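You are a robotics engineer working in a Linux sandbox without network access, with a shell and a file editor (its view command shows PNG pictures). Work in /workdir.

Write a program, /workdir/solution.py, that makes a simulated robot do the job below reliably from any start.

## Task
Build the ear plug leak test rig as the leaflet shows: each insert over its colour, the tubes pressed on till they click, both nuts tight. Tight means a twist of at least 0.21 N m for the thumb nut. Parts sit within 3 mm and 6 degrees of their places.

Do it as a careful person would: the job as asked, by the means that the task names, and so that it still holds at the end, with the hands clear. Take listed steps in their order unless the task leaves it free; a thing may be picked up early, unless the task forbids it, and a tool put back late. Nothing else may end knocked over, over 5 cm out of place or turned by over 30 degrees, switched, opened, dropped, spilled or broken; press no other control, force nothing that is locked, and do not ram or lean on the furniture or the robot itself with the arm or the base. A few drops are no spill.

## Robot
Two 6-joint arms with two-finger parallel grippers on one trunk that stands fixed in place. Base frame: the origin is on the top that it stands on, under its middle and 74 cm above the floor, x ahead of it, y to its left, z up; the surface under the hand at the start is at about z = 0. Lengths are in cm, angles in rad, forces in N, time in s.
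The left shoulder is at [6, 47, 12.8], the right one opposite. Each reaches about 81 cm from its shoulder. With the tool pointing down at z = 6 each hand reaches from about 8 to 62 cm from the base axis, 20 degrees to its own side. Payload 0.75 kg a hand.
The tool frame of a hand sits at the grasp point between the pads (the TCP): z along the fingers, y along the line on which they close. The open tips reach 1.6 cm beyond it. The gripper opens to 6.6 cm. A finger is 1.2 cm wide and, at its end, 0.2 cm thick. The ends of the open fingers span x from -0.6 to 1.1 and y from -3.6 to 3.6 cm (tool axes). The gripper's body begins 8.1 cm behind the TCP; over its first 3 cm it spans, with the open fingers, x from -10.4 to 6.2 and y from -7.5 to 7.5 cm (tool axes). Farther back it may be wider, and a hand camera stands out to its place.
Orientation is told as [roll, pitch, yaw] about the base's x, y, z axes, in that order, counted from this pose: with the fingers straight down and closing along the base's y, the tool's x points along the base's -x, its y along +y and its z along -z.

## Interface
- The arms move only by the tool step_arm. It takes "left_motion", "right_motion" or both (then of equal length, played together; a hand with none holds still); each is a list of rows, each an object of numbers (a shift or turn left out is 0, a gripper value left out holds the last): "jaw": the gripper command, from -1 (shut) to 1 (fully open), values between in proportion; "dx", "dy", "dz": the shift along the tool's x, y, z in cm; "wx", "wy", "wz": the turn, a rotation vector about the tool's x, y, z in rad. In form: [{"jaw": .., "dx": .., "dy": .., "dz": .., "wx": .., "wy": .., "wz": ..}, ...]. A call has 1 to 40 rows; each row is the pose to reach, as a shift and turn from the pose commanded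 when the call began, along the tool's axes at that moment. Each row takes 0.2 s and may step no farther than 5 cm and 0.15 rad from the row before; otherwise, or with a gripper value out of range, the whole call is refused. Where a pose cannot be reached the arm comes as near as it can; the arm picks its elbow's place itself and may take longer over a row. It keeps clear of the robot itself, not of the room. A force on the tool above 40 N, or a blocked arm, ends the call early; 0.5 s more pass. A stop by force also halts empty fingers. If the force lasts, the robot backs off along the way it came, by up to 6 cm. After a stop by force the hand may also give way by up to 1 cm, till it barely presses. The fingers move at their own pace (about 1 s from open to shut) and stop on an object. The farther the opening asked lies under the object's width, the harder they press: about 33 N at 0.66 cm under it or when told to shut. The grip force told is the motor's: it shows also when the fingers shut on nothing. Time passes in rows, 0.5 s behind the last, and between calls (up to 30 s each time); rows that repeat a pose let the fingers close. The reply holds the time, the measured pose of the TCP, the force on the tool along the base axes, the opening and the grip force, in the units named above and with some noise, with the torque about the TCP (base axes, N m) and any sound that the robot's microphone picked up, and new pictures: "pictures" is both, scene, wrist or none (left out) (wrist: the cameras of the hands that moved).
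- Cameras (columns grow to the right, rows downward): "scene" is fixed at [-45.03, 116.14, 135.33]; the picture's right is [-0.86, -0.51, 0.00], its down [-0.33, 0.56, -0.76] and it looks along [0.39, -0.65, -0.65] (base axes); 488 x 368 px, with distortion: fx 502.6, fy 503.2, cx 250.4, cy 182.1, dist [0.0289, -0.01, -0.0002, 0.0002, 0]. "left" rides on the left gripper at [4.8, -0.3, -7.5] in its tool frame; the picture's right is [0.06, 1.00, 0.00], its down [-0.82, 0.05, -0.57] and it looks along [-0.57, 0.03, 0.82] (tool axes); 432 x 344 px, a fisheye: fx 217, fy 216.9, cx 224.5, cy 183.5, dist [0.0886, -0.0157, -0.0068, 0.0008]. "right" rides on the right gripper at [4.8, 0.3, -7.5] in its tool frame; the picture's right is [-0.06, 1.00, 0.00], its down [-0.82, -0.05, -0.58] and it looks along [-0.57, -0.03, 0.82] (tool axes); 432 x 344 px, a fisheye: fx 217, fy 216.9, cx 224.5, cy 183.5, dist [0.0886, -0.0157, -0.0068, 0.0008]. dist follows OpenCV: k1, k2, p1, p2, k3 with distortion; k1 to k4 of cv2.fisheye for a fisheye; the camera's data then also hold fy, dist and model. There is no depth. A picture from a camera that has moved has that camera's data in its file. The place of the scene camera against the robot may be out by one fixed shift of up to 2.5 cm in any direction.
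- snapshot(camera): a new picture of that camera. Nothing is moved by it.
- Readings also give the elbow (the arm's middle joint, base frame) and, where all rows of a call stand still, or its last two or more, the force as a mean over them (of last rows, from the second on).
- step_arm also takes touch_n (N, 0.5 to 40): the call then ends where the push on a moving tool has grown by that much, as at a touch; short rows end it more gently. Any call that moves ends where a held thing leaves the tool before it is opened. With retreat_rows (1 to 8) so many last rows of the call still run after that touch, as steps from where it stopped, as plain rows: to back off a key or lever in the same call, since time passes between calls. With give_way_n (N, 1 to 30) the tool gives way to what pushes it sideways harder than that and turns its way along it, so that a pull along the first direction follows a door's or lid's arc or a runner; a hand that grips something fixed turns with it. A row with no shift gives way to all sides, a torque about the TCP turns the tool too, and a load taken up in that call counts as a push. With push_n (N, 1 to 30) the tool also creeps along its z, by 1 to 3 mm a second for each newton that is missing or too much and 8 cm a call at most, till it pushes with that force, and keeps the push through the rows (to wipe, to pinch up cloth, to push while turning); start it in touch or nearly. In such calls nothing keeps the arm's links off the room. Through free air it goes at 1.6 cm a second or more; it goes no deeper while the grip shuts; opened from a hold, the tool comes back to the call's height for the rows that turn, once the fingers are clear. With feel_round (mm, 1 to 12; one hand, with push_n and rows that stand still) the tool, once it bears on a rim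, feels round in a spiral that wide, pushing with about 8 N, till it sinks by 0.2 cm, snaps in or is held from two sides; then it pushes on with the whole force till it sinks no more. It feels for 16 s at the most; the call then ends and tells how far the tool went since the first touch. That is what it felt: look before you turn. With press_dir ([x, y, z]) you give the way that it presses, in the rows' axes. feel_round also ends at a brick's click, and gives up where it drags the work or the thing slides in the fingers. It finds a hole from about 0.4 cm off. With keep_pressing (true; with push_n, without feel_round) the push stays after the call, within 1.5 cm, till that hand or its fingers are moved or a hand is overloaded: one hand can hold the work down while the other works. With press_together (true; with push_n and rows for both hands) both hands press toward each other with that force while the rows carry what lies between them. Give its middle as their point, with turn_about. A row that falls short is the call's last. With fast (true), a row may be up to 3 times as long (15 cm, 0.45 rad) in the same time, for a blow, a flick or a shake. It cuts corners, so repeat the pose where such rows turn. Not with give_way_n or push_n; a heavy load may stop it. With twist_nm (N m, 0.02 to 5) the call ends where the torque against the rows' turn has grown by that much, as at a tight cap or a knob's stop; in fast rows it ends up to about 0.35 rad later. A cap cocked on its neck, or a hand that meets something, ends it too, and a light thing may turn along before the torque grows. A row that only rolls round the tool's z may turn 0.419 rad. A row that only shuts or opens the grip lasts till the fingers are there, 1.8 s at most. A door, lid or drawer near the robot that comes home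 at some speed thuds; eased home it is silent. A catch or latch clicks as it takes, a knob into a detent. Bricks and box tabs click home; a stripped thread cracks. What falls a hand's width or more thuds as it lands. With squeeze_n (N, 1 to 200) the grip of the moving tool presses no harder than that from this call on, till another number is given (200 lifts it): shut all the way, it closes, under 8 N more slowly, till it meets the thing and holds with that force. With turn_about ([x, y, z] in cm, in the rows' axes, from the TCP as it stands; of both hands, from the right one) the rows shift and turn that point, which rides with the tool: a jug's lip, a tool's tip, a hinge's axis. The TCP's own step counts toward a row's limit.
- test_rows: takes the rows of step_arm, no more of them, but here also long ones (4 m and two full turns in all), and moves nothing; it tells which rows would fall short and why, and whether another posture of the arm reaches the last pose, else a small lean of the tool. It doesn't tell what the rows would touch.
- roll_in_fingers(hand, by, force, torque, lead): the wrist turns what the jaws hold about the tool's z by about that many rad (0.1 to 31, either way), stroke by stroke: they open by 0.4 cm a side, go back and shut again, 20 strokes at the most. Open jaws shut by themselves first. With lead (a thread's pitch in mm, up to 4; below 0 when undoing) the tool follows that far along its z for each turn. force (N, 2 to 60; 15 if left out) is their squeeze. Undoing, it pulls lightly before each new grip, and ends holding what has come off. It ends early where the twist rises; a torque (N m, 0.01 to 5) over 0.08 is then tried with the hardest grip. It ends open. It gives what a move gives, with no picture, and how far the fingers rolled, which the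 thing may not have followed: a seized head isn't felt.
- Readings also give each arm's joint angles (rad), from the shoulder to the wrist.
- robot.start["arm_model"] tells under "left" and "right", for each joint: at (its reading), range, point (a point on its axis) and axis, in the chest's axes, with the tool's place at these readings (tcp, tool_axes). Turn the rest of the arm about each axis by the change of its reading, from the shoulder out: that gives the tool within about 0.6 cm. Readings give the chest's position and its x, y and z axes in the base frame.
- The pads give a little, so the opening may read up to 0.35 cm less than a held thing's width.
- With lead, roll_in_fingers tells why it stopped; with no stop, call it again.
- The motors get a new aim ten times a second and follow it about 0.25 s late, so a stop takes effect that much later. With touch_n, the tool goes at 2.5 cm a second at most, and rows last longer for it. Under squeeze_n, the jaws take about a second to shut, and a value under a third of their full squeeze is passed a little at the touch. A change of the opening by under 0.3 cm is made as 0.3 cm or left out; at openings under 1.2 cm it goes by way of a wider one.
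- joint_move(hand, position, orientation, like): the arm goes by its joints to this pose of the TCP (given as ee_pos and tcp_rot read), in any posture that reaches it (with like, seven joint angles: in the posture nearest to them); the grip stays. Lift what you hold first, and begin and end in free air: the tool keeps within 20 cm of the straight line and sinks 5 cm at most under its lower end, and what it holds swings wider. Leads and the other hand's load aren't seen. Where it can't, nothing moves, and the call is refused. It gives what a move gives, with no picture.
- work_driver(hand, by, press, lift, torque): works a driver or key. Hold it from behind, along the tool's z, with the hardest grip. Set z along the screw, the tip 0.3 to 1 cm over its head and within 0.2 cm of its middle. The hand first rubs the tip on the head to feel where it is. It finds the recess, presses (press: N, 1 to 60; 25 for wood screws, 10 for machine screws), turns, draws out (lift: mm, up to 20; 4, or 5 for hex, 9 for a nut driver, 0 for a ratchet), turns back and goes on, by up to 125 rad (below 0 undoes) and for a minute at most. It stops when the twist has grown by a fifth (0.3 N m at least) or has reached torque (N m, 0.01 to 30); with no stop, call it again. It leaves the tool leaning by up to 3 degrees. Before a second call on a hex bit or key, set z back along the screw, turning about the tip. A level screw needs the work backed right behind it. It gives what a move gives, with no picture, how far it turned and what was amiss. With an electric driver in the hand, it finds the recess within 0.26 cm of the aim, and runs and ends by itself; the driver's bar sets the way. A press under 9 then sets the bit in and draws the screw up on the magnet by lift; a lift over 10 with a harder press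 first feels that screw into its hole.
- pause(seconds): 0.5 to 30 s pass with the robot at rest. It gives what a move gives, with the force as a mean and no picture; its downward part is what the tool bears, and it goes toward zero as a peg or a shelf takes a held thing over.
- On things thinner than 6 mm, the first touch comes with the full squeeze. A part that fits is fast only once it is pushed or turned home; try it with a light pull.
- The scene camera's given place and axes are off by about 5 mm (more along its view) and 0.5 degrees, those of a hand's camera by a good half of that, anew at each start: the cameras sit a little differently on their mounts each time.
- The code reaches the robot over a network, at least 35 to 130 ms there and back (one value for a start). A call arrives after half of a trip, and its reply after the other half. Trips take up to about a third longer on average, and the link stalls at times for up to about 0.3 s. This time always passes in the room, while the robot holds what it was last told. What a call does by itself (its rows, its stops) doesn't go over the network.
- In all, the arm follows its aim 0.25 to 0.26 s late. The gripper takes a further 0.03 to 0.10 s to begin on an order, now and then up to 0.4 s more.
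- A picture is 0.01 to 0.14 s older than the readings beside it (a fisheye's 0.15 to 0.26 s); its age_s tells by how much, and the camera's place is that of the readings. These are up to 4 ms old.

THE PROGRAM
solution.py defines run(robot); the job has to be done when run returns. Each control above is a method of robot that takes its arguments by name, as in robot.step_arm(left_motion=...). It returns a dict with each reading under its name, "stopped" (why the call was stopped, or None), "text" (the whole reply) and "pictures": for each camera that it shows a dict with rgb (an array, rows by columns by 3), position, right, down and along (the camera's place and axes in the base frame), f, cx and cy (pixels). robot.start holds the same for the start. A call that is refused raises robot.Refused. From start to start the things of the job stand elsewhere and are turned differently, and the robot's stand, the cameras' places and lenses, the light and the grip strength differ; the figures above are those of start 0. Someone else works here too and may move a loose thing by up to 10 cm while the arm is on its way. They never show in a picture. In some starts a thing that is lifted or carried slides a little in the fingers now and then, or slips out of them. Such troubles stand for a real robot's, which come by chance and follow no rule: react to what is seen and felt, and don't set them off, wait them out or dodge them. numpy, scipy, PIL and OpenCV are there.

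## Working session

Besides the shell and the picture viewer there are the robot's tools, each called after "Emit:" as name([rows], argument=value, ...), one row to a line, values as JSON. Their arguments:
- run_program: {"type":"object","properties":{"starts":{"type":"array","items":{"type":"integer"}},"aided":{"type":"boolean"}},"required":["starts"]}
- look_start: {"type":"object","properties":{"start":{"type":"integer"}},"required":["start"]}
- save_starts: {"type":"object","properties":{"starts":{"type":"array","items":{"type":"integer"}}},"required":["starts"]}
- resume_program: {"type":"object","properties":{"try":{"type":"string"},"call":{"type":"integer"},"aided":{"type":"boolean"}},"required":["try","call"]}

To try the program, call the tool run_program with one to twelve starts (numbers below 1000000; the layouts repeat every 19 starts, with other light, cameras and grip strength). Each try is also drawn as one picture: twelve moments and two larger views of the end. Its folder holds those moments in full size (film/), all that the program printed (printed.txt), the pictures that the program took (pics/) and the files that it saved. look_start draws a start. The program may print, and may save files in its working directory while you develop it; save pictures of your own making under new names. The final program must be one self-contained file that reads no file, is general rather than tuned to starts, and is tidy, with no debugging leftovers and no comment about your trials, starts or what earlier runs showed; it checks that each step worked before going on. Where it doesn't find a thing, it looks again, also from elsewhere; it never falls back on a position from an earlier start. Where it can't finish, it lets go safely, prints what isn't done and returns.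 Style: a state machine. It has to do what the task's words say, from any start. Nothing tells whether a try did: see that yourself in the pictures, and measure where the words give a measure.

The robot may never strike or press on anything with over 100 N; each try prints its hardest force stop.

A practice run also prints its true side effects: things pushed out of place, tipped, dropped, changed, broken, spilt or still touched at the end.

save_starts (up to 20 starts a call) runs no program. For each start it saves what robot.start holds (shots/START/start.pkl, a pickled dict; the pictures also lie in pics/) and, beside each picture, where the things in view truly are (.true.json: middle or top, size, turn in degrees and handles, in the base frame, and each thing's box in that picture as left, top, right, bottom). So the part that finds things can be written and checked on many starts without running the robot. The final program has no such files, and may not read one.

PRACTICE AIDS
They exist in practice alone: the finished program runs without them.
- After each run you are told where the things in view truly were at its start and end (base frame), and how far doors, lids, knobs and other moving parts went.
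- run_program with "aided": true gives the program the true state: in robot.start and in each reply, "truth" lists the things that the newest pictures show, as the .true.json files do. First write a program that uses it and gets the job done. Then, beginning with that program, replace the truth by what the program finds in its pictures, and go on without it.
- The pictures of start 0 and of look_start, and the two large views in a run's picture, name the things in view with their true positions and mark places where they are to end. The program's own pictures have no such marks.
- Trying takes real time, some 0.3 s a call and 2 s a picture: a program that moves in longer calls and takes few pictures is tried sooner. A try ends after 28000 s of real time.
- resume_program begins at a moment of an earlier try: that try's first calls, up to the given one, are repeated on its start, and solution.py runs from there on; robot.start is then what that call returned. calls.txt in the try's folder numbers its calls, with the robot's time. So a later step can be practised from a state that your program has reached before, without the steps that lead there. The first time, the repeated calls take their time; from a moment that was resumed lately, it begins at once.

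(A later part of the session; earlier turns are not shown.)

View /workdir/dev/s0.png

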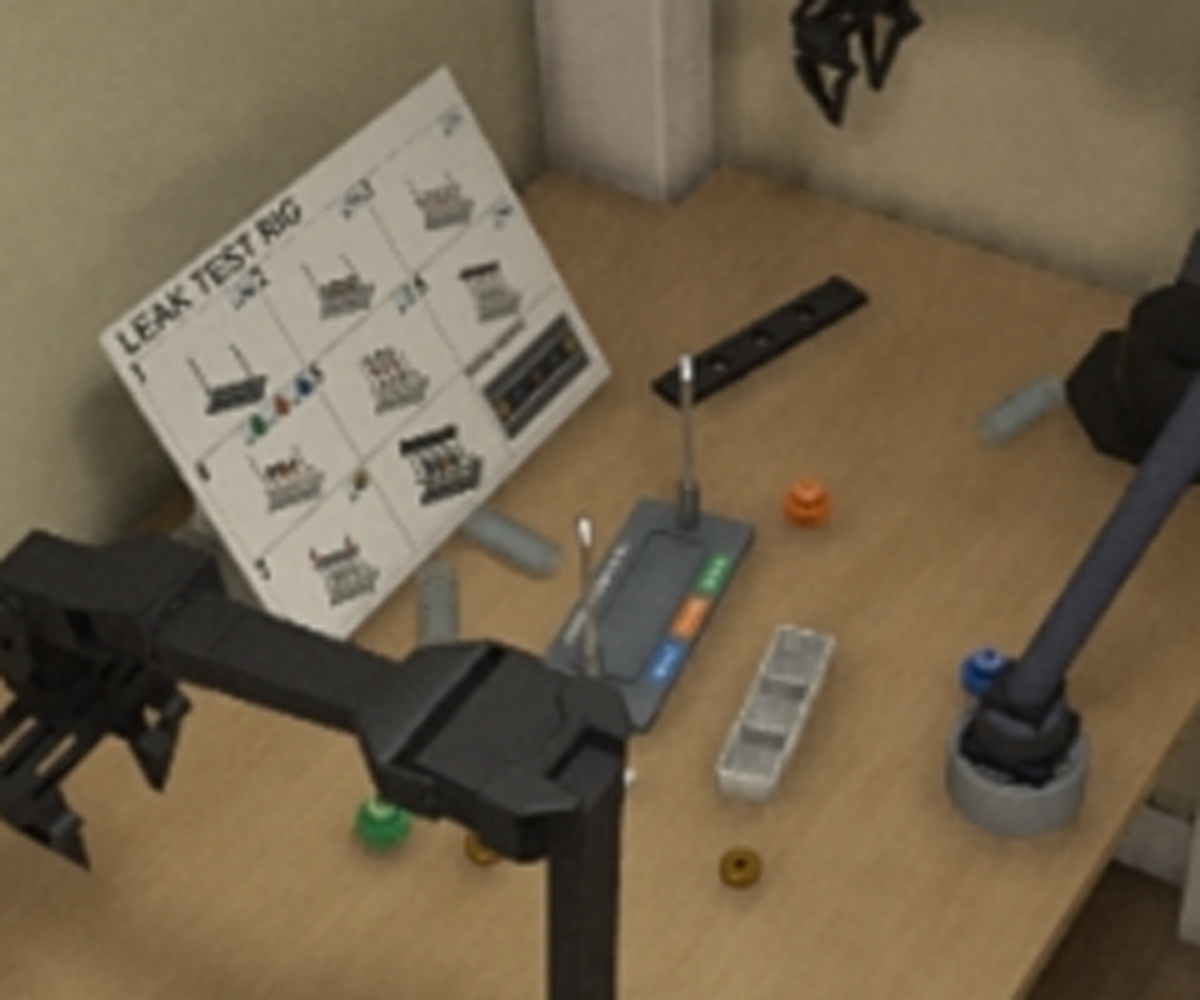

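View /workdir/dev/scenes0.png

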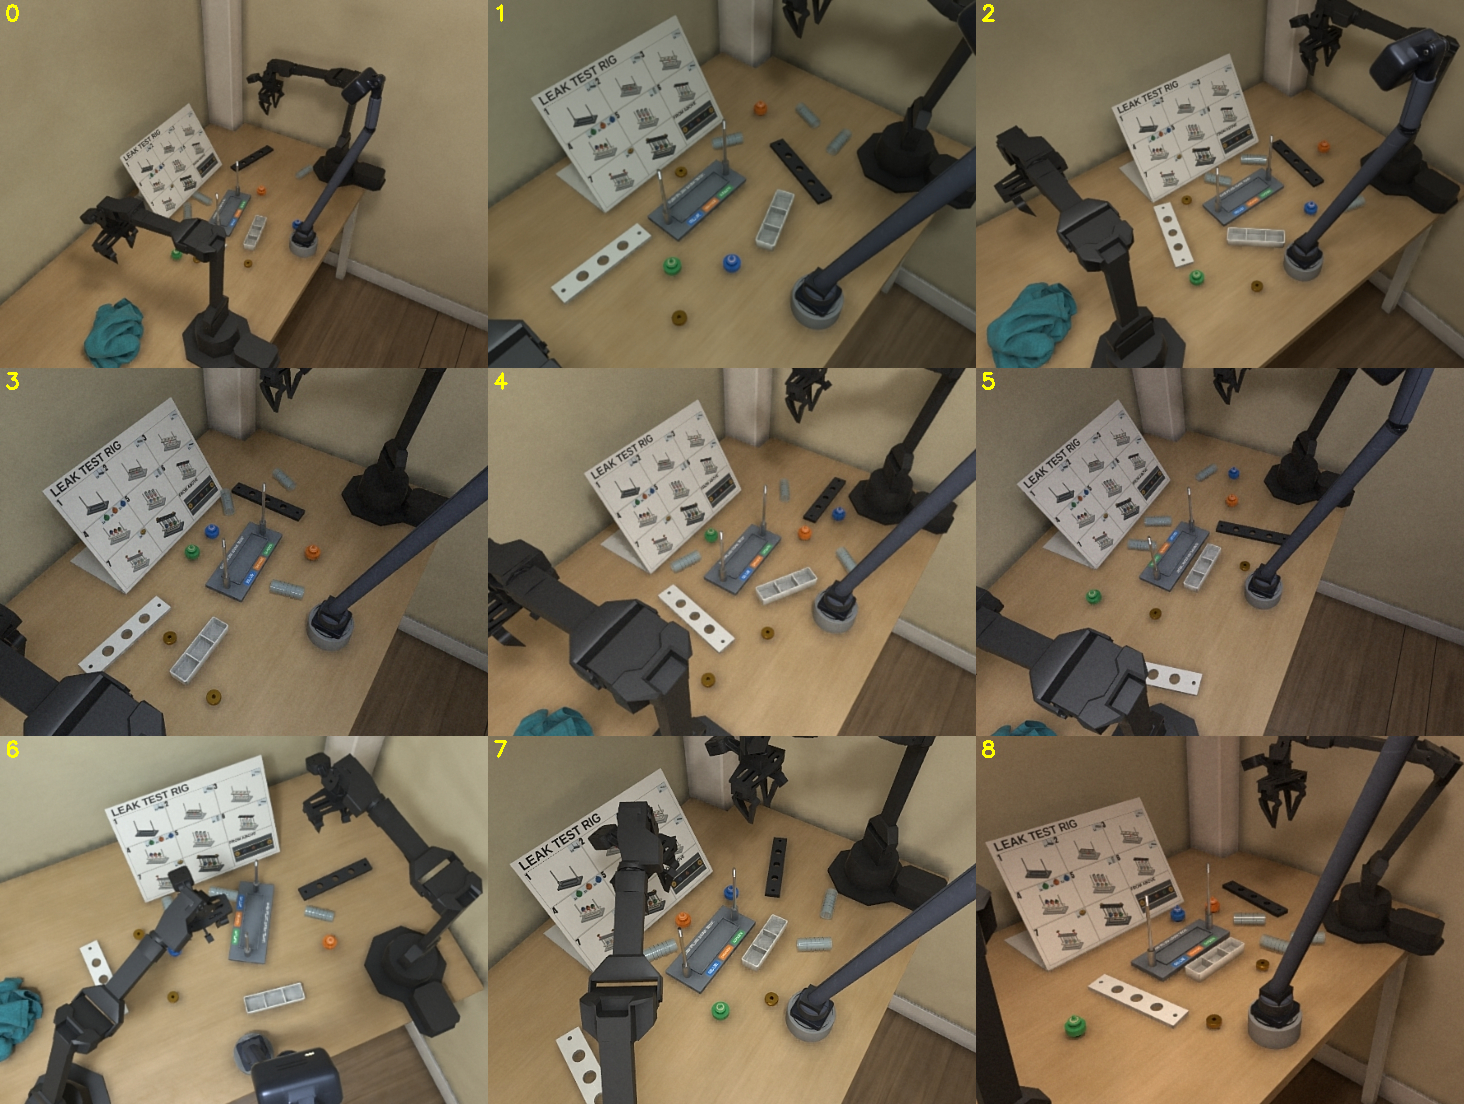

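View /workdir/dev/scenes1.png

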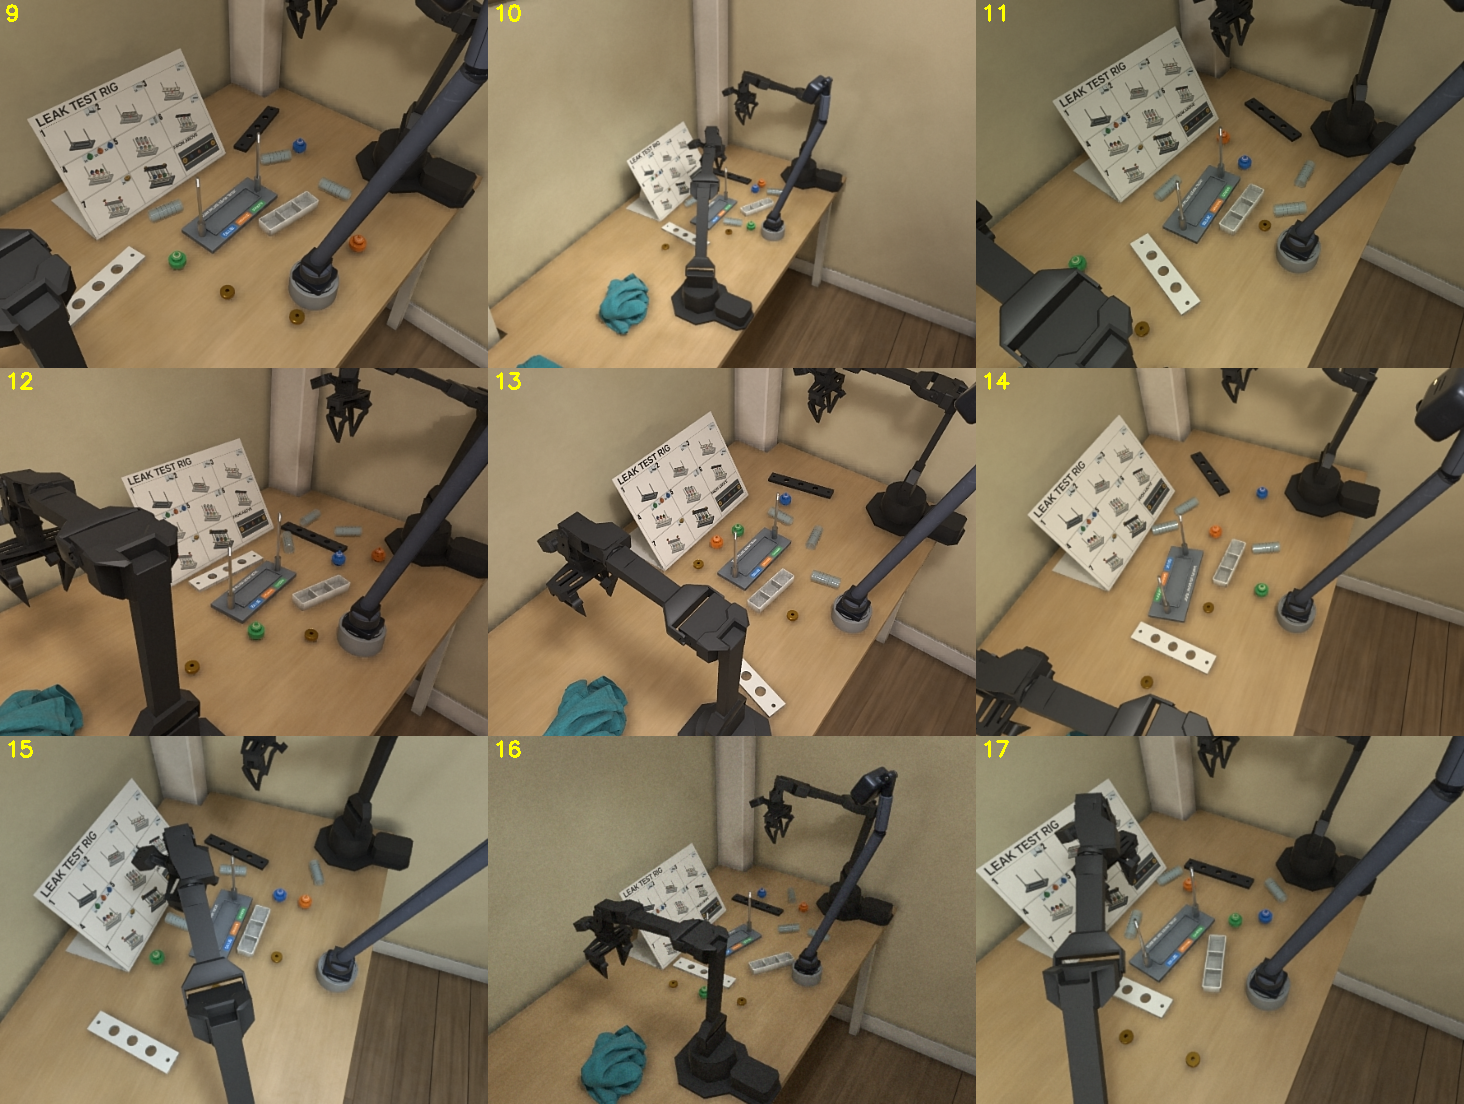

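```bash
cd /workdir; python3 -c "
import pickle,json
for s in range(19):
    d=pickle.load(open(f'shots/{s}/start.pkl','rb'))
    print('==',s,'L',d['left_ee_pos'],d['left_tcp_rot'],'R',d['right_ee_pos'],d['right_tcp_rot'],'sh',d['arm_model']['left']['point'][1],d['arm_model']['right']['point'][1],d['chest position'],'cam',d['pictures']['scene']['position'],d['pictures']['scene']['f'],d['pictures']['scene']['rgb'].shape,d['pictures']['left']['rgb'].shape,d['pictures']['left']['f'])
    seen={}
    for c in ['scene','left','right']:
        for t in json.load(open(f'shots/{s}/pics/000_{c}.true.json'))['things']:
            seen[(t['name'],tuple(t['centre']))]=t
    print('   '+'; '.join(f\"{k[0].split()[-1]} {k[1][0]},{k[1][1]} y{t.get('yaw')} t{t.get('tilt')}\" for k,t in seen.items()))
"
```

```text
== 0 L [39.58, 47.09, 20.5] [0.002, 0.007, -0.002] R [39.52, -47.1, 20.45] [-0.002, 0.01, 0.001] sh [6.0, 47.0, 0.0] [6.0, -47.0, 0.0] [0.01, 0.01, 12.8] cam [-45.03 116.14 135.33] 502.6 (368, 488, 3) (344, 432, 3) 217.0
   base 32.3,-1.0 y-80.0 t0; tray 17.8,3.5 y-78.0 t0; plate 35.0,16.0 y0.0 t0; insert 6.1,-7.5 y-169.0 t0; insert 27.0,-17.4 y-14.0 t0; insert 36.4,26.8 y-58.0 t0; bar 41.6,-35.2 y74.0 t0; tube 45.5,7.4 y37.0 t90; tube 45.1,-2.0 y-97.0 t90; tube 17.5,-37.2 y165.0 t90; nut 29.2,24.5 y117.0 t0; nut 12.8,17.3 y-146.0 t0; shirt 33.3,62.0 yNone tNone
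== 1 L [39.57, 46.95, 20.46] [0.002, 0.009, 0.002] R [30.81, -35.45, 34.97] [-0.002, 0.007, 0.0] sh [6.0, 47.0, 0.0] [6.0, -47.0, 0.0] [0.0, 0.02, 12.79] cam [-18.99  44.57  91.02] 483.0 (368, 488, 3) (344, 432, 3) 217.0
   base 36.8,-4.9 y-90.0 t0; tray 18.8,-11.3 y-71.0 t0; plate 40.7,20.8 y86.0 t0; insert 18.7,4.0 y42.0 t0; insert 45.2,-39.1 y29.0 t0; insert 27.9,12.6 y75.0 t0; bar 23.8,-27.9 y-22.0 t0; tube 21.2,-41.9 y3.0 t90; tube 43.9,-23.6 y-32.0 t90; tube 33.4,-45.3 y-111.0 t90; nut 45.9,-8.2 y-51.0 t0; nut 18.8,19.7 y36.0 t0; shirt 33.3,57.0 yNone tNone
== 2 L [39.6, 47.05, 24.67] [-0.002, 0.012, -0.002] R [36.98, -41.32, 25.21] [-0.002, 0.011, 0.002] sh [6.0, 47.0, 0.0] [6.0, -47.0, 0.0] [-0.01, 0.0, 12.78] cam [-46.8   65.09 112.  ] 502.6 (368, 488, 3) (344, 432, 3) 217.0
   base 28.0,-4.0 y-90.0 t0; tray 13.9,4.0 y46.0 t0; plate 30.2,20.3 y-19.0 t0; insert 11.5,-15.1 y68.0 t0; insert 27.1,-37.4 y-77.0 t0; insert 13.9,24.3 y111.0 t0; bar 28.3,-26.3 y-8.0 t0; tube 5.2,-25.0 y164.0 t90; tube 37.6,-2.0 y-56.0 t90; tube 37.3,-16.2 y136.0 t90; nut 2.5,13.9 y80.0 t0; nut 37.5,10.0 y-15.0 t0; shirt 28.3,62.0 yNone tNone; leaflet 53.1,-3.1 y-90.0 t0
== 3 L [39.51, 47.04, 20.43] [-0.002, 0.012, -0.002] R [30.36, -28.83, 34.01] [-0.007, 0.009, 0.0] sh [6.0, 47.0, 0.0] [6.0, -47.0, 0.0] [0.01, -0.01, 12.78] cam [-10.62  51.38  87.13] 426.2 (368, 488, 3) (344, 432, 3) 217.0
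   base 26.7,-7.0 y-85.0 t0; tray 21.4,19.7 y89.0 t0; plate 37.9,25.2 y-97.0 t0; insert 39.2,-9.7 y59.0 t0; insert 13.0,-17.5 y-137.0 t0; insert 39.4,-1.2 y101.0 t0; bar 33.0,-28.5 y0.0 t0; tube 33.0,-38.4 y-114.0 t90; tube 13.1,-4.1 y-76.0 t90; tube 42.1,-21.4 y-137.0 t90; nut 29.1,20.8 y135.0 t0; nut 13.1,26.5 y-179.0 t0; shirt 28.3,62.0 yNone tNone; leaflet 55.4,-4.0 y-90.0 t0
== 4 L [39.58, 47.04, 20.39] [-0.002, 0.011, 0.0] R [28.76, -30.46, 30.76] [-0.005, 0.005, 0.0] sh [6.0, 47.0, 0.0] [6.0, -47.0, 0.0] [0.01, 0.0, 12.81] cam [-13.29  59.56  85.09] 414.4 (368, 488, 3) (344, 432, 3) 217.0
   base 28.0,-2.6 y-88.0 t0; tray 13.5,-0.4 y-120.0 t0; plate 27.0,19.7 y-10.0 t0; insert 14.4,-32.0 y171.0 t0; insert 18.8,-19.4 y-172.0 t0; insert 40.0,-3.5 y101.0 t0; bar 21.3,-37.2 y-88.0 t0; tube 4.3,-16.7 y-126.0 t90; tube 39.6,8.0 y-19.0 t90; tube 33.3,-32.6 y33.0 t90; nut 14.3,30.6 y44.0 t0; nut 10.1,13.7 y104.0 t0; shirt 28.3,62.0 yNone tNone; leaflet 54.8,-5.0 y-90.0 t0
== 5 L [39.54, 47.06, 20.47] [0.002, 0.009, -0.002] R [25.21, -33.4, 35.38] [-0.004, 0.005, 0.002] sh [6.0, 47.0, 0.0] [6.0, -47.0, 0.0] [0.0, 0.01, 12.8] cam [-14.05  55.07  90.11] 387.4 (368, 488, 3) (344, 432, 3) 217.0
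   base 27.7,-1.4 y89.0 t0; tray 18.3,-0.3 y-89.0 t0; plate 15.1,32.0 y-167.0 t0; insert 26.6,-40.6 y175.0 t0; insert 21.7,-28.0 y11.0 t0; insert 40.1,20.8 y-159.0 t0; bar 10.6,-18.7 y-170.0 t0; tube 35.5,-37.1 y-20.0 t90; tube 38.1,0.2 y-72.0 t90; tube 38.8,-10.1 y-62.0 t90; nut 7.8,-6.0 y151.0 t0; nut 22.9,18.0 y97.0 t0; shirt 28.3,62.0 yNone tNone
== 6 L [28.97, 1.97, 22.0] [0.012, 0.005, 0.0] R [40.69, -37.48, 26.93] [-0.004, 0.009, 0.002] sh [6.0, 47.0, 0.0] [6.0, -47.0, 0.0] [-0.01, -0.0, 12.81] cam [-13.81   6.22 134.18] 502.6 (368, 488, 3) (344, 432, 3) 217.0
   base 33.4,-13.7 y150.0 t0; tray 11.1,-10.5 y-99.0 t0; plate 33.8,29.4 y5.0 t0; insert 34.0,8.9 y-141.0 t0; insert 19.3,-30.7 y-144.0 t0; insert 34.0,17.0 y138.0 t0; bar 36.2,-41.0 y-87.0 t0; tube 28.0,-31.8 y-38.0 t90; tube 44.2,-9.3 y145.0 t90; tube 45.1,6.5 y-96.0 t90; nut 42.2,16.7 y-38.0 t0; nut 21.9,13.9 y-58.0 t0; leaflet 60.4,-9.0 y-90.0 t0
== 7 L [35.29, 3.75, 21.82] [0.014, 0.009, 0.0] R [27.57, -22.26, 30.17] [-0.009, 0.004, 0.001] sh [6.0, 47.0, 0.0] [6.0, -47.0, 0.0] [-0.01, -0.0, 12.79] cam [-10.27  44.83  87.3 ] 439.5 (368, 488, 3) (344, 432, 3) 217.0
   base 28.0,-4.0 y-90.0 t0; tray 17.9,-11.7 y-88.0 t0; plate 30.4,34.3 y-21.0 t0; insert 33.4,-20.3 y55.0 t0; insert 38.4,-6.2 y108.0 t0; insert 16.6,9.1 y-113.0 t0; bar 28.8,-36.4 y-66.0 t0; tube 7.7,-17.5 y-54.0 t90; tube 10.3,-30.9 y-164.0 t90; tube 37.6,3.9 y149.0 t90; nut 9.0,0.5 y174.0 t0; nut 31.7,22.4 y-148.0 t0; leaflet 54.1,-5.1 y-95.0 t0
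== 8 L [39.64, 47.05, 25.58] [-0.001, 0.009, -0.002] R [25.92, -37.16, 26.04] [-0.004, 0.005, 0.0] sh [6.0, 47.0, 0.0] [6.0, -47.0, 0.0] [-0.01, 0.02, 12.8] cam [-40.27  60.83  67.89] 502.6 (368, 488, 3) (344, 432, 3) 217.0
   base 31.9,-7.9 y-88.0 t0; tray 22.5,-9.0 y-90.0 t0; plate 26.2,11.2 y8.0 t0; insert 42.8,-17.2 y-153.0 t0; insert 38.9,-26.4 y-15.0 t0; insert 27.9,24.5 y68.0 t0; bar 34.4,-38.4 y-9.0 t0; tube 27.4,-27.4 y-51.0 t90; tube 11.4,-29.5 y131.0 t90; tube 15.1,-22.4 y-80.0 t90; nut 13.4,-14.4 y-53.0 t0; nut 9.6,6.2 y91.0 t0; shirt 33.3,57.0 yNone tNone
== 9 L [39.56, 47.03, 20.44] [0.002, 0.009, -0.005] R [31.41, -37.36, 35.0] [-0.004, 0.005, 0.0] sh [6.0, 47.0, 0.0] [6.0, -47.0, 0.0] [-0.01, 0.0, 12.79] cam [-28.21  52.42  84.97] 483.1 (368, 488, 3) (344, 432, 3) 217.0
   base 27.1,-4.5 y-89.0 t0; tray 16.4,-13.2 y-100.0 t0; plate 33.6,29.0 y-83.0 t0; insert 29.8,-35.3 y169.0 t0; insert -0.9,-15.7 y7.0 t0; insert 25.8,14.0 y-164.0 t0; bar 44.9,-35.1 y104.0 t0; tube 38.9,5.8 y-18.0 t90; tube 12.8,-27.3 y-86.0 t90; tube 31.8,-27.3 y148.0 t90; nut -1.7,7.8 y-173.0 t0; nut 12.5,12.6 y-175.0 t0; shirt 28.3,62.0 yNone tNone
== 10 L [29.0, 1.21, 21.89] [0.014, 0.005, 0.0] R [29.6, -29.61, 33.52] [-0.005, 0.007, 0.002] sh [6.0, 47.0, 0.0] [6.0, -47.0, 0.0] [0.0, 0.0, 12.8] cam [-66.3  151.81 136.87] 502.6 (368, 488, 3) (344, 432, 3) 217.0
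   base 28.8,0.0 y-92.0 t0; tray 13.6,-12.1 y61.0 t0; plate 31.0,19.8 y-7.0 t0; insert 20.7,-23.8 y100.0 t0; insert 20.2,-29.7 y-89.0 t0; insert 9.5,1.7 y-158.0 t0; bar 37.6,-29.2 y1.0 t0; tube 17.7,2.9 y107.0 t90; tube 11.3,-26.9 y-68.0 t90; tube 41.1,-1.6 y-14.0 t90; nut 16.2,9.2 y-164.0 t0; nut 33.8,30.0 y-112.0 t0; leaflet 55.4,-4.0 y-90.0 t0
== 11 L [39.66, 46.96, 26.26] [0.0, 0.01, 0.0] R [38.28, -32.44, 26.62] [-0.005, 0.009, 0.002] sh [6.0, 47.0, 0.0] [6.0, -47.0, 0.0] [-0.0, -0.01, 12.8] cam [-13.04  54.41  87.32] 413.8 (368, 488, 3) (344, 432, 3) 217.0
   base 27.5,-0.9 y-86.0 t0; tray 17.5,-4.0 y-90.0 t0; plate 23.8,20.7 y160.0 t0; insert 25.2,-18.2 y-79.0 t0; insert 35.9,-23.7 y-121.0 t0; insert 41.4,30.0 y-80.0 t0; bar 28.1,-40.0 y-20.0 t0; tube 9.0,-23.4 y-176.0 t90; tube 7.1,-10.4 y-50.0 t90; tube 37.9,0.6 y176.0 t90; nut 19.2,33.7 y57.0 t0; nut 10.2,-2.8 y1.0 t0; shirt 28.3,62.0 yNone tNone; leaflet 53.8,-11.1 y-95.0 t0
== 12 L [39.59, 46.94, 20.42] [0.001, 0.01, 0.0] R [27.92, -31.2, 33.5] [-0.005, 0.007, 0.0] sh [6.0, 47.0, 0.0] [6.0, -47.0, 0.0] [-0.01, 0.0, 12.81] cam [-27.6   66.19  67.9 ] 411.2 (368, 488, 3) (344, 432, 3) 217.0
   base 28.4,3.1 y-85.0 t0; tray 15.1,-6.9 y-105.0 t0; plate 40.1,1.7 y84.0 t0; insert 19.9,-22.3 y29.0 t0; insert 12.5,-31.6 y145.0 t0; insert 17.7,14.8 y-137.0 t0; bar 33.0,-28.5 y0.0 t0; tube 26.3,-37.8 y-47.0 t90; tube 40.1,-36.9 y2.0 t90; tube 35.9,-19.8 y-136.0 t90; nut 20.9,30.9 y-6.0 t0; nut 8.3,6.9 y-58.0 t0; shirt 28.3,62.0 yNone tNone
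== 13 L [39.67, 46.98, 26.36] [0.002, 0.011, 0.002] R [36.8, -44.43, 26.86] [-0.002, 0.007, 0.002] sh [6.0, 47.0, 0.0] [6.0, -47.0, 0.0] [0.0, -0.01, 12.82] cam [-23.5   83.31 109.16] 502.6 (368, 488, 3) (344, 432, 3) 217.0
   base 32.3,-2.6 y-91.0 t0; tray 21.5,5.5 y-96.0 t0; plate 12.1,30.8 y-15.0 t0; insert 38.7,-29.4 y108.0 t0; insert 44.9,-0.4 y162.0 t0; insert 42.7,-8.3 y-65.0 t0; bar 39.0,-39.8 y11.0 t0; tube 22.2,-19.6 y12.0 t90; tube 11.3,-6.9 y-78.0 t90; tube 35.7,-21.7 y-93.0 t90; nut 44.1,9.4 y98.0 t0; nut 12.4,9.0 y-10.0 t0; shirt 33.3,62.0 yNone tNone
== 14 L [39.6, 47.08, 20.46] [0.0, 0.011, 0.0] R [33.79, -43.69, 33.39] [-0.004, 0.009, 0.001] sh [6.0, 47.0, 0.0] [6.0, -47.0, 0.0] [-0.0, -0.02, 12.81] cam [-1.17 52.16 99.58] 406.7 (368, 488, 3) (344, 432, 3) 217.0
   base 34.0,2.4 y101.0 t0; tray 22.5,-9.0 y-90.0 t0; plate 26.5,20.3 y176.0 t0; insert 22.8,-38.9 y-82.0 t0; insert 30.8,-18.0 y-23.0 t0; insert 10.8,-3.5 y-160.0 t0; bar 43.3,-42.2 y-40.0 t0; tube 43.7,-24.2 y152.0 t90; tube 14.3,-17.9 y-62.0 t90; tube 46.1,-13.8 y-50.0 t90; nut 28.3,30.8 y-78.0 t0; nut 22.5,6.7 y-106.0 t0; shirt 33.3,57.0 yNone tNone
== 15 L [35.18, 4.36, 21.78] [0.014, 0.009, 0.0] R [30.86, -28.28, 33.24] [-0.007, 0.005, 0.002] sh [6.0, 47.0, 0.0] [6.0, -47.0, 0.0] [-0.0, -0.0, 12.81] cam [ 7.03 50.28 91.89] 385.7 (368, 488, 3) (344, 432, 3) 217.0
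   base 33.0,-4.0 y-90.0 t0; tray 23.9,-5.2 y-91.0 t0; plate 41.0,32.5 y-7.0 t0; insert 20.8,-19.1 y16.0 t0; insert 13.2,-19.3 y19.0 t0; insert 45.3,11.3 y-154.0 t0; bar 39.5,-32.3 y-13.0 t0; tube 12.7,-31.3 y-153.0 t90; tube 37.2,-23.8 y-77.0 t90; tube 44.3,-0.8 y-95.0 t90; nut 27.1,14.5 y-55.0 t0; nut 15.7,0.5 y-35.0 t0; leaflet 60.4,-4.0 y-90.0 t0
== 16 L [39.57, 46.99, 20.42] [0.002, 0.011, -0.004] R [29.02, -30.17, 32.29] [-0.007, 0.005, 0.002] sh [6.0, 47.0, 0.0] [6.0, -47.0, 0.0] [0.0, -0.01, 12.8] cam [-47.99 121.51 113.13] 502.6 (368, 488, 3) (344, 432, 3) 217.0
   base 31.3,-0.8 y-106.0 t0; tray 12.7,1.5 y55.0 t0; plate 30.1,17.1 y2.0 t0; insert 37.8,-35.8 y-95.0 t0; insert 18.4,-35.4 y-58.0 t0; insert 23.6,25.9 y-3.0 t0; bar 35.9,-28.6 y0.0 t0; tube 26.6,-41.1 y32.0 t90; tube 5.7,-21.9 y90.0 t90; tube 17.0,-19.8 y-49.0 t90; nut 35.1,27.5 y171.0 t0; nut 11.8,22.4 y-46.0 t0; shirt 28.3,62.0 yNone tNone
== 17 L [35.25, 3.7, 21.88] [0.012, 0.009, 0.0] R [35.99, -41.62, 28.39] [-0.003, 0.008, 0.0] sh [6.0, 47.0, 0.0] [6.0, -47.0, 0.0] [-0.0, 0.01, 12.79] cam [-11.61  43.6   78.92] 367.1 (368, 488, 3) (344, 432, 3) 217.0
   base 27.7,-1.9 y-96.0 t0; tray 14.6,-0.6 y-67.0 t0; plate 29.4,15.5 y2.0 t0; insert 9.6,-20.1 y-12.0 t0; insert 34.7,-20.9 y-36.0 t0; insert 16.3,-15.1 y6.0 t0; bar 30.0,-30.3 y3.0 t0; tube 42.1,-21.6 y160.0 t90; tube 11.2,-31.0 y55.0 t90; tube 40.1,-1.0 y23.0 t90; nut 22.2,24.8 y-154.0 t0; nut 6.9,22.2 y124.0 t0; leaflet 55.4,-4.0 y-90.0 t0
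== 18 L [29.02, 0.62, 21.78] [0.014, 0.006, 0.0] R [30.73, -28.42, 31.23] [-0.005, 0.007, 0.002] sh [6.0, 47.0, 0.0] [6.0, -47.0, 0.0] [0.01, 0.01, 12.8] cam [ -4.63 -51.71  87.54] 429.1 (368, 488, 3) (344, 432, 3) 217.0
   base 33.0,-9.0 y-90.0 t0; tray 3.2,-28.1 y49.0 t0; plate 31.4,14.6 y23.0 t0; insert 23.1,-10.4 y69.0 t0; insert 13.0,-3.2 y-12.0 t0; insert 46.0,-1.3 y-176.0 t0; bar 36.9,-31.8 y-3.0 t0; tube 23.8,-44.9 y167.0 t90; tube 44.5,-39.2 y-85.0 t90; tube 43.8,-18.8 y-71.0 t90; nut 24.4,27.7 y160.0 t0; nut 12.4,3.6 y144.0 t0; leaflet 60.4,-9.0 y-90.0 t0
```

```bash
cd /workdir; cat > dev/lib0.py <<'EOF'
import numpy as np, pickle, os, time, cv2
from scipy.spatial.transform import Rotation as Rot
R0=np.diag([-1.,1.,-1.])
def rpy2R(r): return Rot.from_euler('xyz',r).as_matrix()@R0
def R2rpy(R): return Rot.from_matrix(R@R0.T).as_euler('xyz')
class Bot:
    def __init__(s,robot):
        s.r=robot; s.last=robot.start; s.log=[('start',{},robot.start)]
        s.cmd={h:[np.array(robot.start[h+'_ee_pos'],float),rpy2R(robot.start[h+'_tcp_rot'])] for h in('left','right')}
    def call(s,name,**k):
        r=getattr(s.r,name)(**k); s.log.append((name,k,r))
        if 'left_ee_pos' in r or 'right_ee_pos' in r: s.last={**s.last,**r}
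        return r
    def pose(s,h): return np.array(s.last[h+'_ee_pos'],float),rpy2R(s.last[h+'_tcp_rot'])
    def move(s,h,p=None,R=None,jaw=None,v=3.,w=0.12,hold=2,**k):
        p0,Q=s.cmd[h]
        p=p0 if p is None else np.array(p,float); R=Q if R is None else R
        d=Q.T@(p-p0); rv=Rot.from_matrix(Q.T@R).as_rotvec()
        n=int(max(1,np.ceil(np.linalg.norm(d)/v),np.ceil(np.linalg.norm(rv)/w)))
        rows=[]
        for i in list(range(1,n+1))+[n]*hold:
            f=i/n
            row=dict(zip(('dx','dy','dz','wx','wy','wz'),map(float,np.r_[d*f,rv*f])))
            if jaw is not None: row['jaw']=jaw
            rows.append(row)
        r=s.call('step_arm',**{h+'_motion':rows},**k)
        s.cmd[h]=[p,R]
        pm,Rm=s.pose(h)
        print(h,'cmd',p.round(2),'err',(pm-p).round(2),np.degrees(Rot.from_matrix(Rm@R.T).as_rotvec()).round(2),'F',r[h+'_force'],'w',r[h+'_gripper_width'],'t',r['time'],r['stopped'])
        return r
    def save(s): pickle.dump(s.log,open('log.pkl','wb'))
EOF
cat dev/lib0.py > solution.py; cat >> solution.py <<'EOF'
def run(robot):
    b=Bot(robot)
    print(os.getcwd(),os.listdir('.'),[a for a in dir(robot) if not a.startswith('_')])
    r=b.move('left',[35,30,32],rpy2R([0,0,0]),pictures='wrist')
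    print(r['text']); print([k for k in r])
    for y in (6,-4,-14):
        for x,z,pt in ((46,32,-0.45),(48,24,-0.45)):
            b.move('left',[x,y,z],rpy2R([0,pt,0]),hold=4,pictures='wrist')
    r=b.call('snapshot',camera='scene'); print(r['text']); print([k for k in r])
    b.move('left',[40,0,32],rpy2R([0,0.,0]),hold=4,pictures='wrist')
    b.move('left',[30,0,28],rpy2R([0,0.5,0]),hold=4,pictures='wrist')
    b.move('left',[30,20,18],rpy2R([0,0.5,0]),hold=4,pictures='wrist')
    b.save()
EOF
```

```text
(no output)
```

Emit:
run_program(starts=[15], aided=true)

```text
start 15: the program ran to its end; ended at 21 s after 11 calls; force stops 0; side effects: none; picture: runs/002_start15/film.png
truly, at the start (base frame, cm): leak rig base middle [33.0, -4.0, 9.5], turned -90.0 degrees; drip tray middle [23.9, -5.2, 1.3], turned -91.0 degrees; deck plate middle [41.0, 32.5, 0.5], turned -7.0 degrees; canal insert middle [20.8, -19.1, 2.2], turned 16.0 degrees; canal insert middle [13.2, -19.3, 2.2], turned 19.0 degrees; canal insert middle [45.3, 11.3, 2.2], turned -154.0 degrees; clamp bar middle [39.5, -32.3, 0.6], turned -13.0 degrees; water tube middle [12.7, -31.3, 1.5], turned -153.0 degrees; water tube middle [37.2, -23.8, 1.5], turned -77.0 degrees; water tube middle [44.3, -0.8, 1.5], turned -95.0 degrees; thumb nut middle [27.1, 14.5, 0.8], turned -55.0 degrees; thumb nut middle [15.7, 0.5, 0.8], turned -35.0 degrees; leak rig leaflet middle [60.4, -4.0, 13.3], turned -90.0 degrees
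truly, at the end (base frame, cm): leak rig base middle [33.0, -4.0, 9.5], turned -90.0 degrees; drip tray middle [23.9, -5.2, 1.3], turned -91.0 degrees; deck plate middle [41.0, 32.5, 0.5], turned -7.0 degrees; canal insert middle [20.8, -19.1, 2.2], turned 16.0 degrees; canal insert middle [13.2, -19.3, 2.2], turned 19.0 degrees; canal insert middle [45.3, 11.3, 2.2], turned -154.0 degrees; clamp bar middle [39.5, -32.3, 0.6], turned -13.0 degrees; water tube middle [12.7, -31.3, 1.5], turned -153.0 degrees; water tube middle [37.2, -23.8, 1.5], turned -77.0 degrees; water tube middle [44.3, -0.8, 1.5], turned -95.0 degrees; thumb nut middle [27.1, 14.5, 0.8], turned -55.0 degrees; thumb nut middle [15.7, 0.5, 0.8], turned -35.0 degrees; teal swim shirt middle [33.3, 62.0, 3.0], its own corners (two of the hem, then the upper outer ends) [[25.6, 64.1, 0.2], [32.2, 59.1, 0.5], [32.1, 53.4, 0.1], [27.8, 70.9, 0.1]], the middle of its top edge [43.1, 59.5, 0.9], 18% lying open
/workdir/runs/002_start15 ['.link', 'solution.py', 'printed.txt', 'pics'] ['Refused', 'start']
left cmd [35. 30. 32.] err [ 0.16 -0.06 -0.24] [-0.4   0.17  0.12] F [5.5, -3.9, 3.6] w 6.61 t 3.0 None
time: 3.0
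left_ee_pos: [35.16, 29.94, 31.76]
left_tcp_rot: [-0.007, 0.003, 0.002]
left_force: [5.5, -3.9, 3.6]
left_mean force: [5.52, -3.26, 3.83]
left_torque: [0.02, -0.12, 0.02]
left_gripper_width: 6.61
left_grasp_force: 0.0
left_joint angles: [0.525, -0.03, 0.0, 1.302, 0.009, 1.868, 0.527]
left_elbow: [10.41, 44.5, 42.99]
right_ee_pos: [30.84, -28.28, 33.25]
right_tcp_rot: [-0.005, 0.005, 0.001]
right_force: [0.5, -0.1, -0.6]
right_mean force: [-0.45, 0.41, 0.14]
right_torque: [-0.06, 0.05, -0.01]
right_gripper_width: 6.61
right_grasp_force: 0.1
right_joint angles: [0.646, -0.098, 0.0, 1.328, 0.0, 1.92, 0.644]
right_elbow: [8.39, -45.18, 43.2]
left joints allow a turn about the tool's z of: [3.491, -2.443]
chest position: [-0.0, -0.0, 12.81]
chest axes: [[1.0, 0.0, 0.0], [0.0, 1.0, 0.0], [0.0, 0.0, 1.0]]
['stopped', 'text', 'time', 'left_ee_pos', 'left_tcp_rot', 'left_force', 'left_mean force', 'left_torque', 'left_gripper_width', 'left_grasp_force', 'left_joint angles', 'left_elbow', 'right_ee_pos', 'right_tcp_rot', 'right_force', 'right_mean force', 'right_torque', 'right_gripper_width', 'right_grasp_force', 'right_joint angles', 'right_elbow', "left joints allow a turn about the tool's z of", 'chest position', 'chest axes', 'truth', 'pictures']
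left cmd [46.  6. 32.] err [-2.39  5.55  1.12] [-1.61  4.86  0.06] F [-0.3, 0.1, 0.4] w 6.61 t 5.2 None
left cmd [48.  6. 24.] err [-3.05  5.28 -1.87] [ 1.43  7.27 -0.24] F [0.4, -0.2, -3.0] w 6.61 t 7.2 None
left cmd [46. -4. 32.] err [-1.67 11.32 -3.77] [-1.55  4.98 -0.08] F [-1.1, 1.6, -0.1] w 6.61 t 8.5 None
left cmd [48. -4. 24.] err [-2.43 11.02 -6.07] [ 0.99  6.7  -0.29] F [7.3, -9.0, 3.3] w 6.61 t 10.5 None
left cmd [ 46. -14.  32.] err [-1.05 17.96 -9.88] [-0.49  5.84  0.09] F [-1.4, 2.7, -0.6] w 6.61 t 11.5 None
left cmd [ 48. -14.  24.] err [ -2.23  17.71 -10.62] [ 0.39  6.42 -0.25] F [-5.5, 5.9, -2.0] w 6.61 t 13.6 None
taken
['stopped', 'text', 'taken', 'truth', 'pictures']
left cmd [40.  0. 32.] err [ -0.84  17.64 -10.45] [ 0.01  6.19 -0.17] F [2.3, -2.2, -0.1] w 6.61 t 16.1 None
left cmd [30.  0. 28.] err [-1.02 17.63 -9.12] [-0.09  5.73 -0.17] F [5.8, -4.7, 1.0] w 6.61 t 18.5 None
left cmd [30. 20. 18.] err [-2.21 17.54 -8.89] [-1.07  6.25 -0.22] F [4.7, -1.6, -0.5] w 6.61 t 21.5 None
```

```bash
cd /workdir; ls -R runs/002_start15 | head -70; cat runs/002_start15/calls.txt | cut -c1-250; cat > dev/mont.py <<'EOF'
import sys,cv2,numpy as np
def mont(files,out,cols=3,scale=1.0,rot=False):
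    ims=[]
    for f in files:
        im=cv2.imread(f) if isinstance(f,str) else f
        if rot: im=im[::-1,::-1].copy()
        im=cv2.resize(im,(int(432*scale),int(344*scale)),interpolation=cv2.INTER_CUBIC)
        if isinstance(f,str): cv2.putText(im,f.split('/')[-1][:-4],(3,12),0,0.4,(0,255,255),1)
        ims.append(im)
    while len(ims)%cols: ims.append(np.zeros_like(ims[0]))
    cv2.imwrite(out,np.vstack([np.hstack(ims[i:i+cols]) for i in range(0,len(ims),cols)]))
if __name__=='__main__':
    mont(sys.argv[4:],sys.argv[1],int(sys.argv[2]),float(sys.argv[3]))
EOF
python3 dev/mont.py dev/m.png 3 1 $(ls runs/002_start15/pics/*left.png | tail -9)
```

```text
runs/002_start15:
calls.txt
film
film.png
log.pkl
pics
printed.txt
solution.py

runs/002_start15/film:
00_0s.png
01_0s.png
02_5s.png
03_5s.png
04_10s.png
05_10s.png
06_14s.png
07_14s.png
08_21s.png
09_21s.png
10_21s.png
11_21s.png

runs/002_start15/pics:
000_left.json
000_left.png
000_right.json
000_right.png
000_scene.json
000_scene.png
001_left.json
001_left.png
002_left.json
002_left.png
004_left.json
004_left.png
005_left.json
005_left.png
006_left.json
006_left.png
008_left.json
008_left.png
009_left.json
009_left.png
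010_scene.json
010_scene.png
011_left.json
011_left.png
012_left.json
012_left.png
013_left.json
013_left.png
1 3.0 s step_arm
2 5.2 s step_arm
3 7.2 s step_arm
4 8.5 s step_arm
5 10.5 s step_arm
6 11.5 s step_arm
7 13.6 s step_arm
8 13.6 s snapshot
9 16.1 s step_arm
10 18.5 s step_arm
11 21.5 s step_arm
```

View /workdir/dev/m.png

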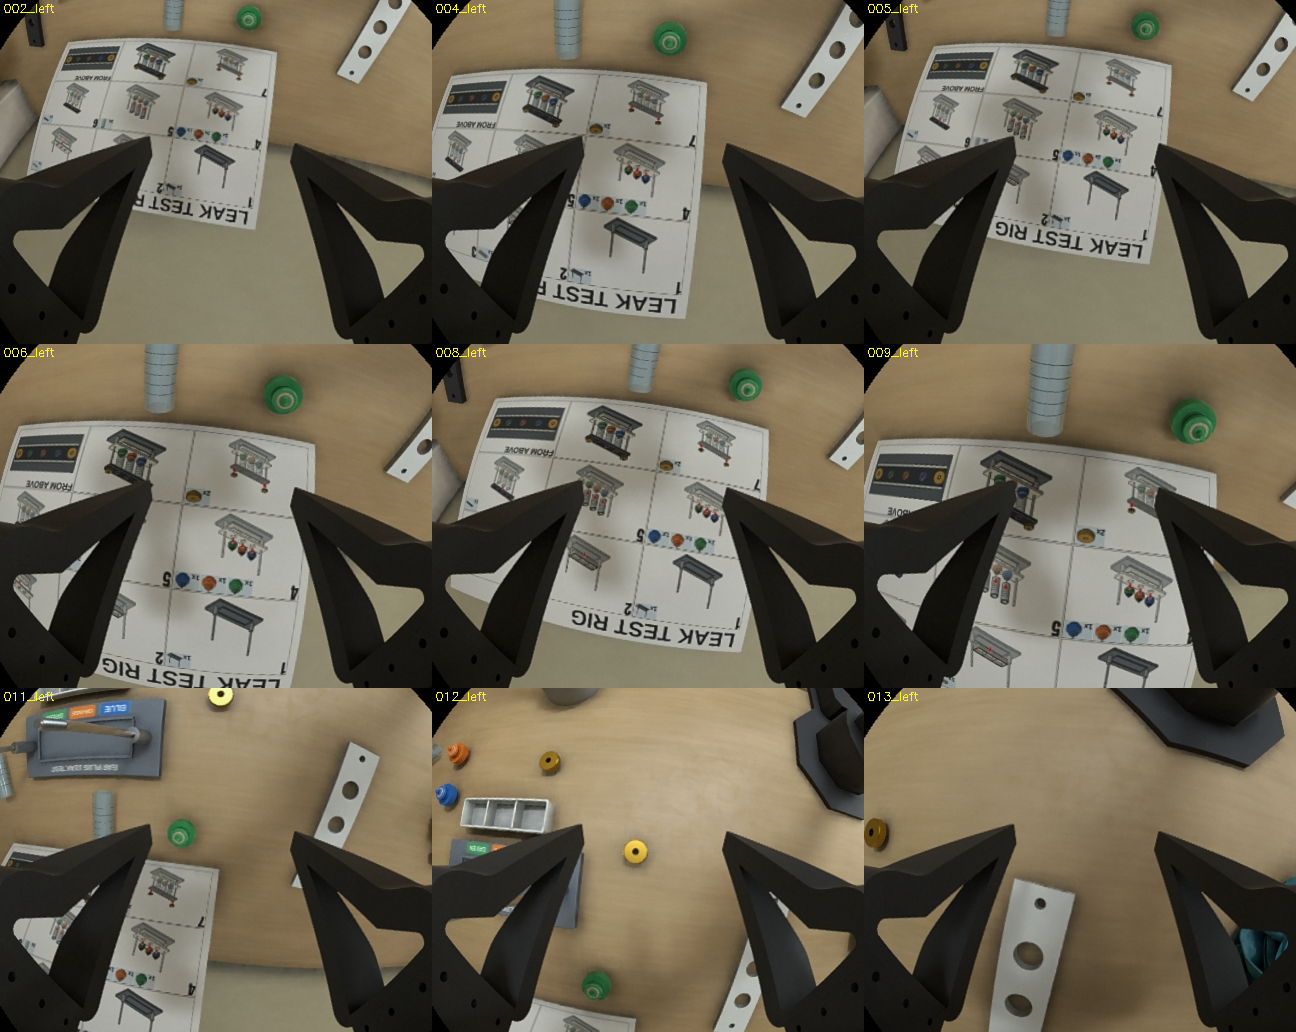

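```bash
cd /workdir; python3 -c "
import cv2,numpy as np
a=cv2.imread('runs/002_start15/pics/009_left.png')[::-1,::-1][0:260,60:432]
cv2.imwrite('dev/m.png',cv2.resize(a,None,fx=3.5,fy=3.5,interpolation=cv2.INTER_CUBIC))
"
```

```text
(no output)
```

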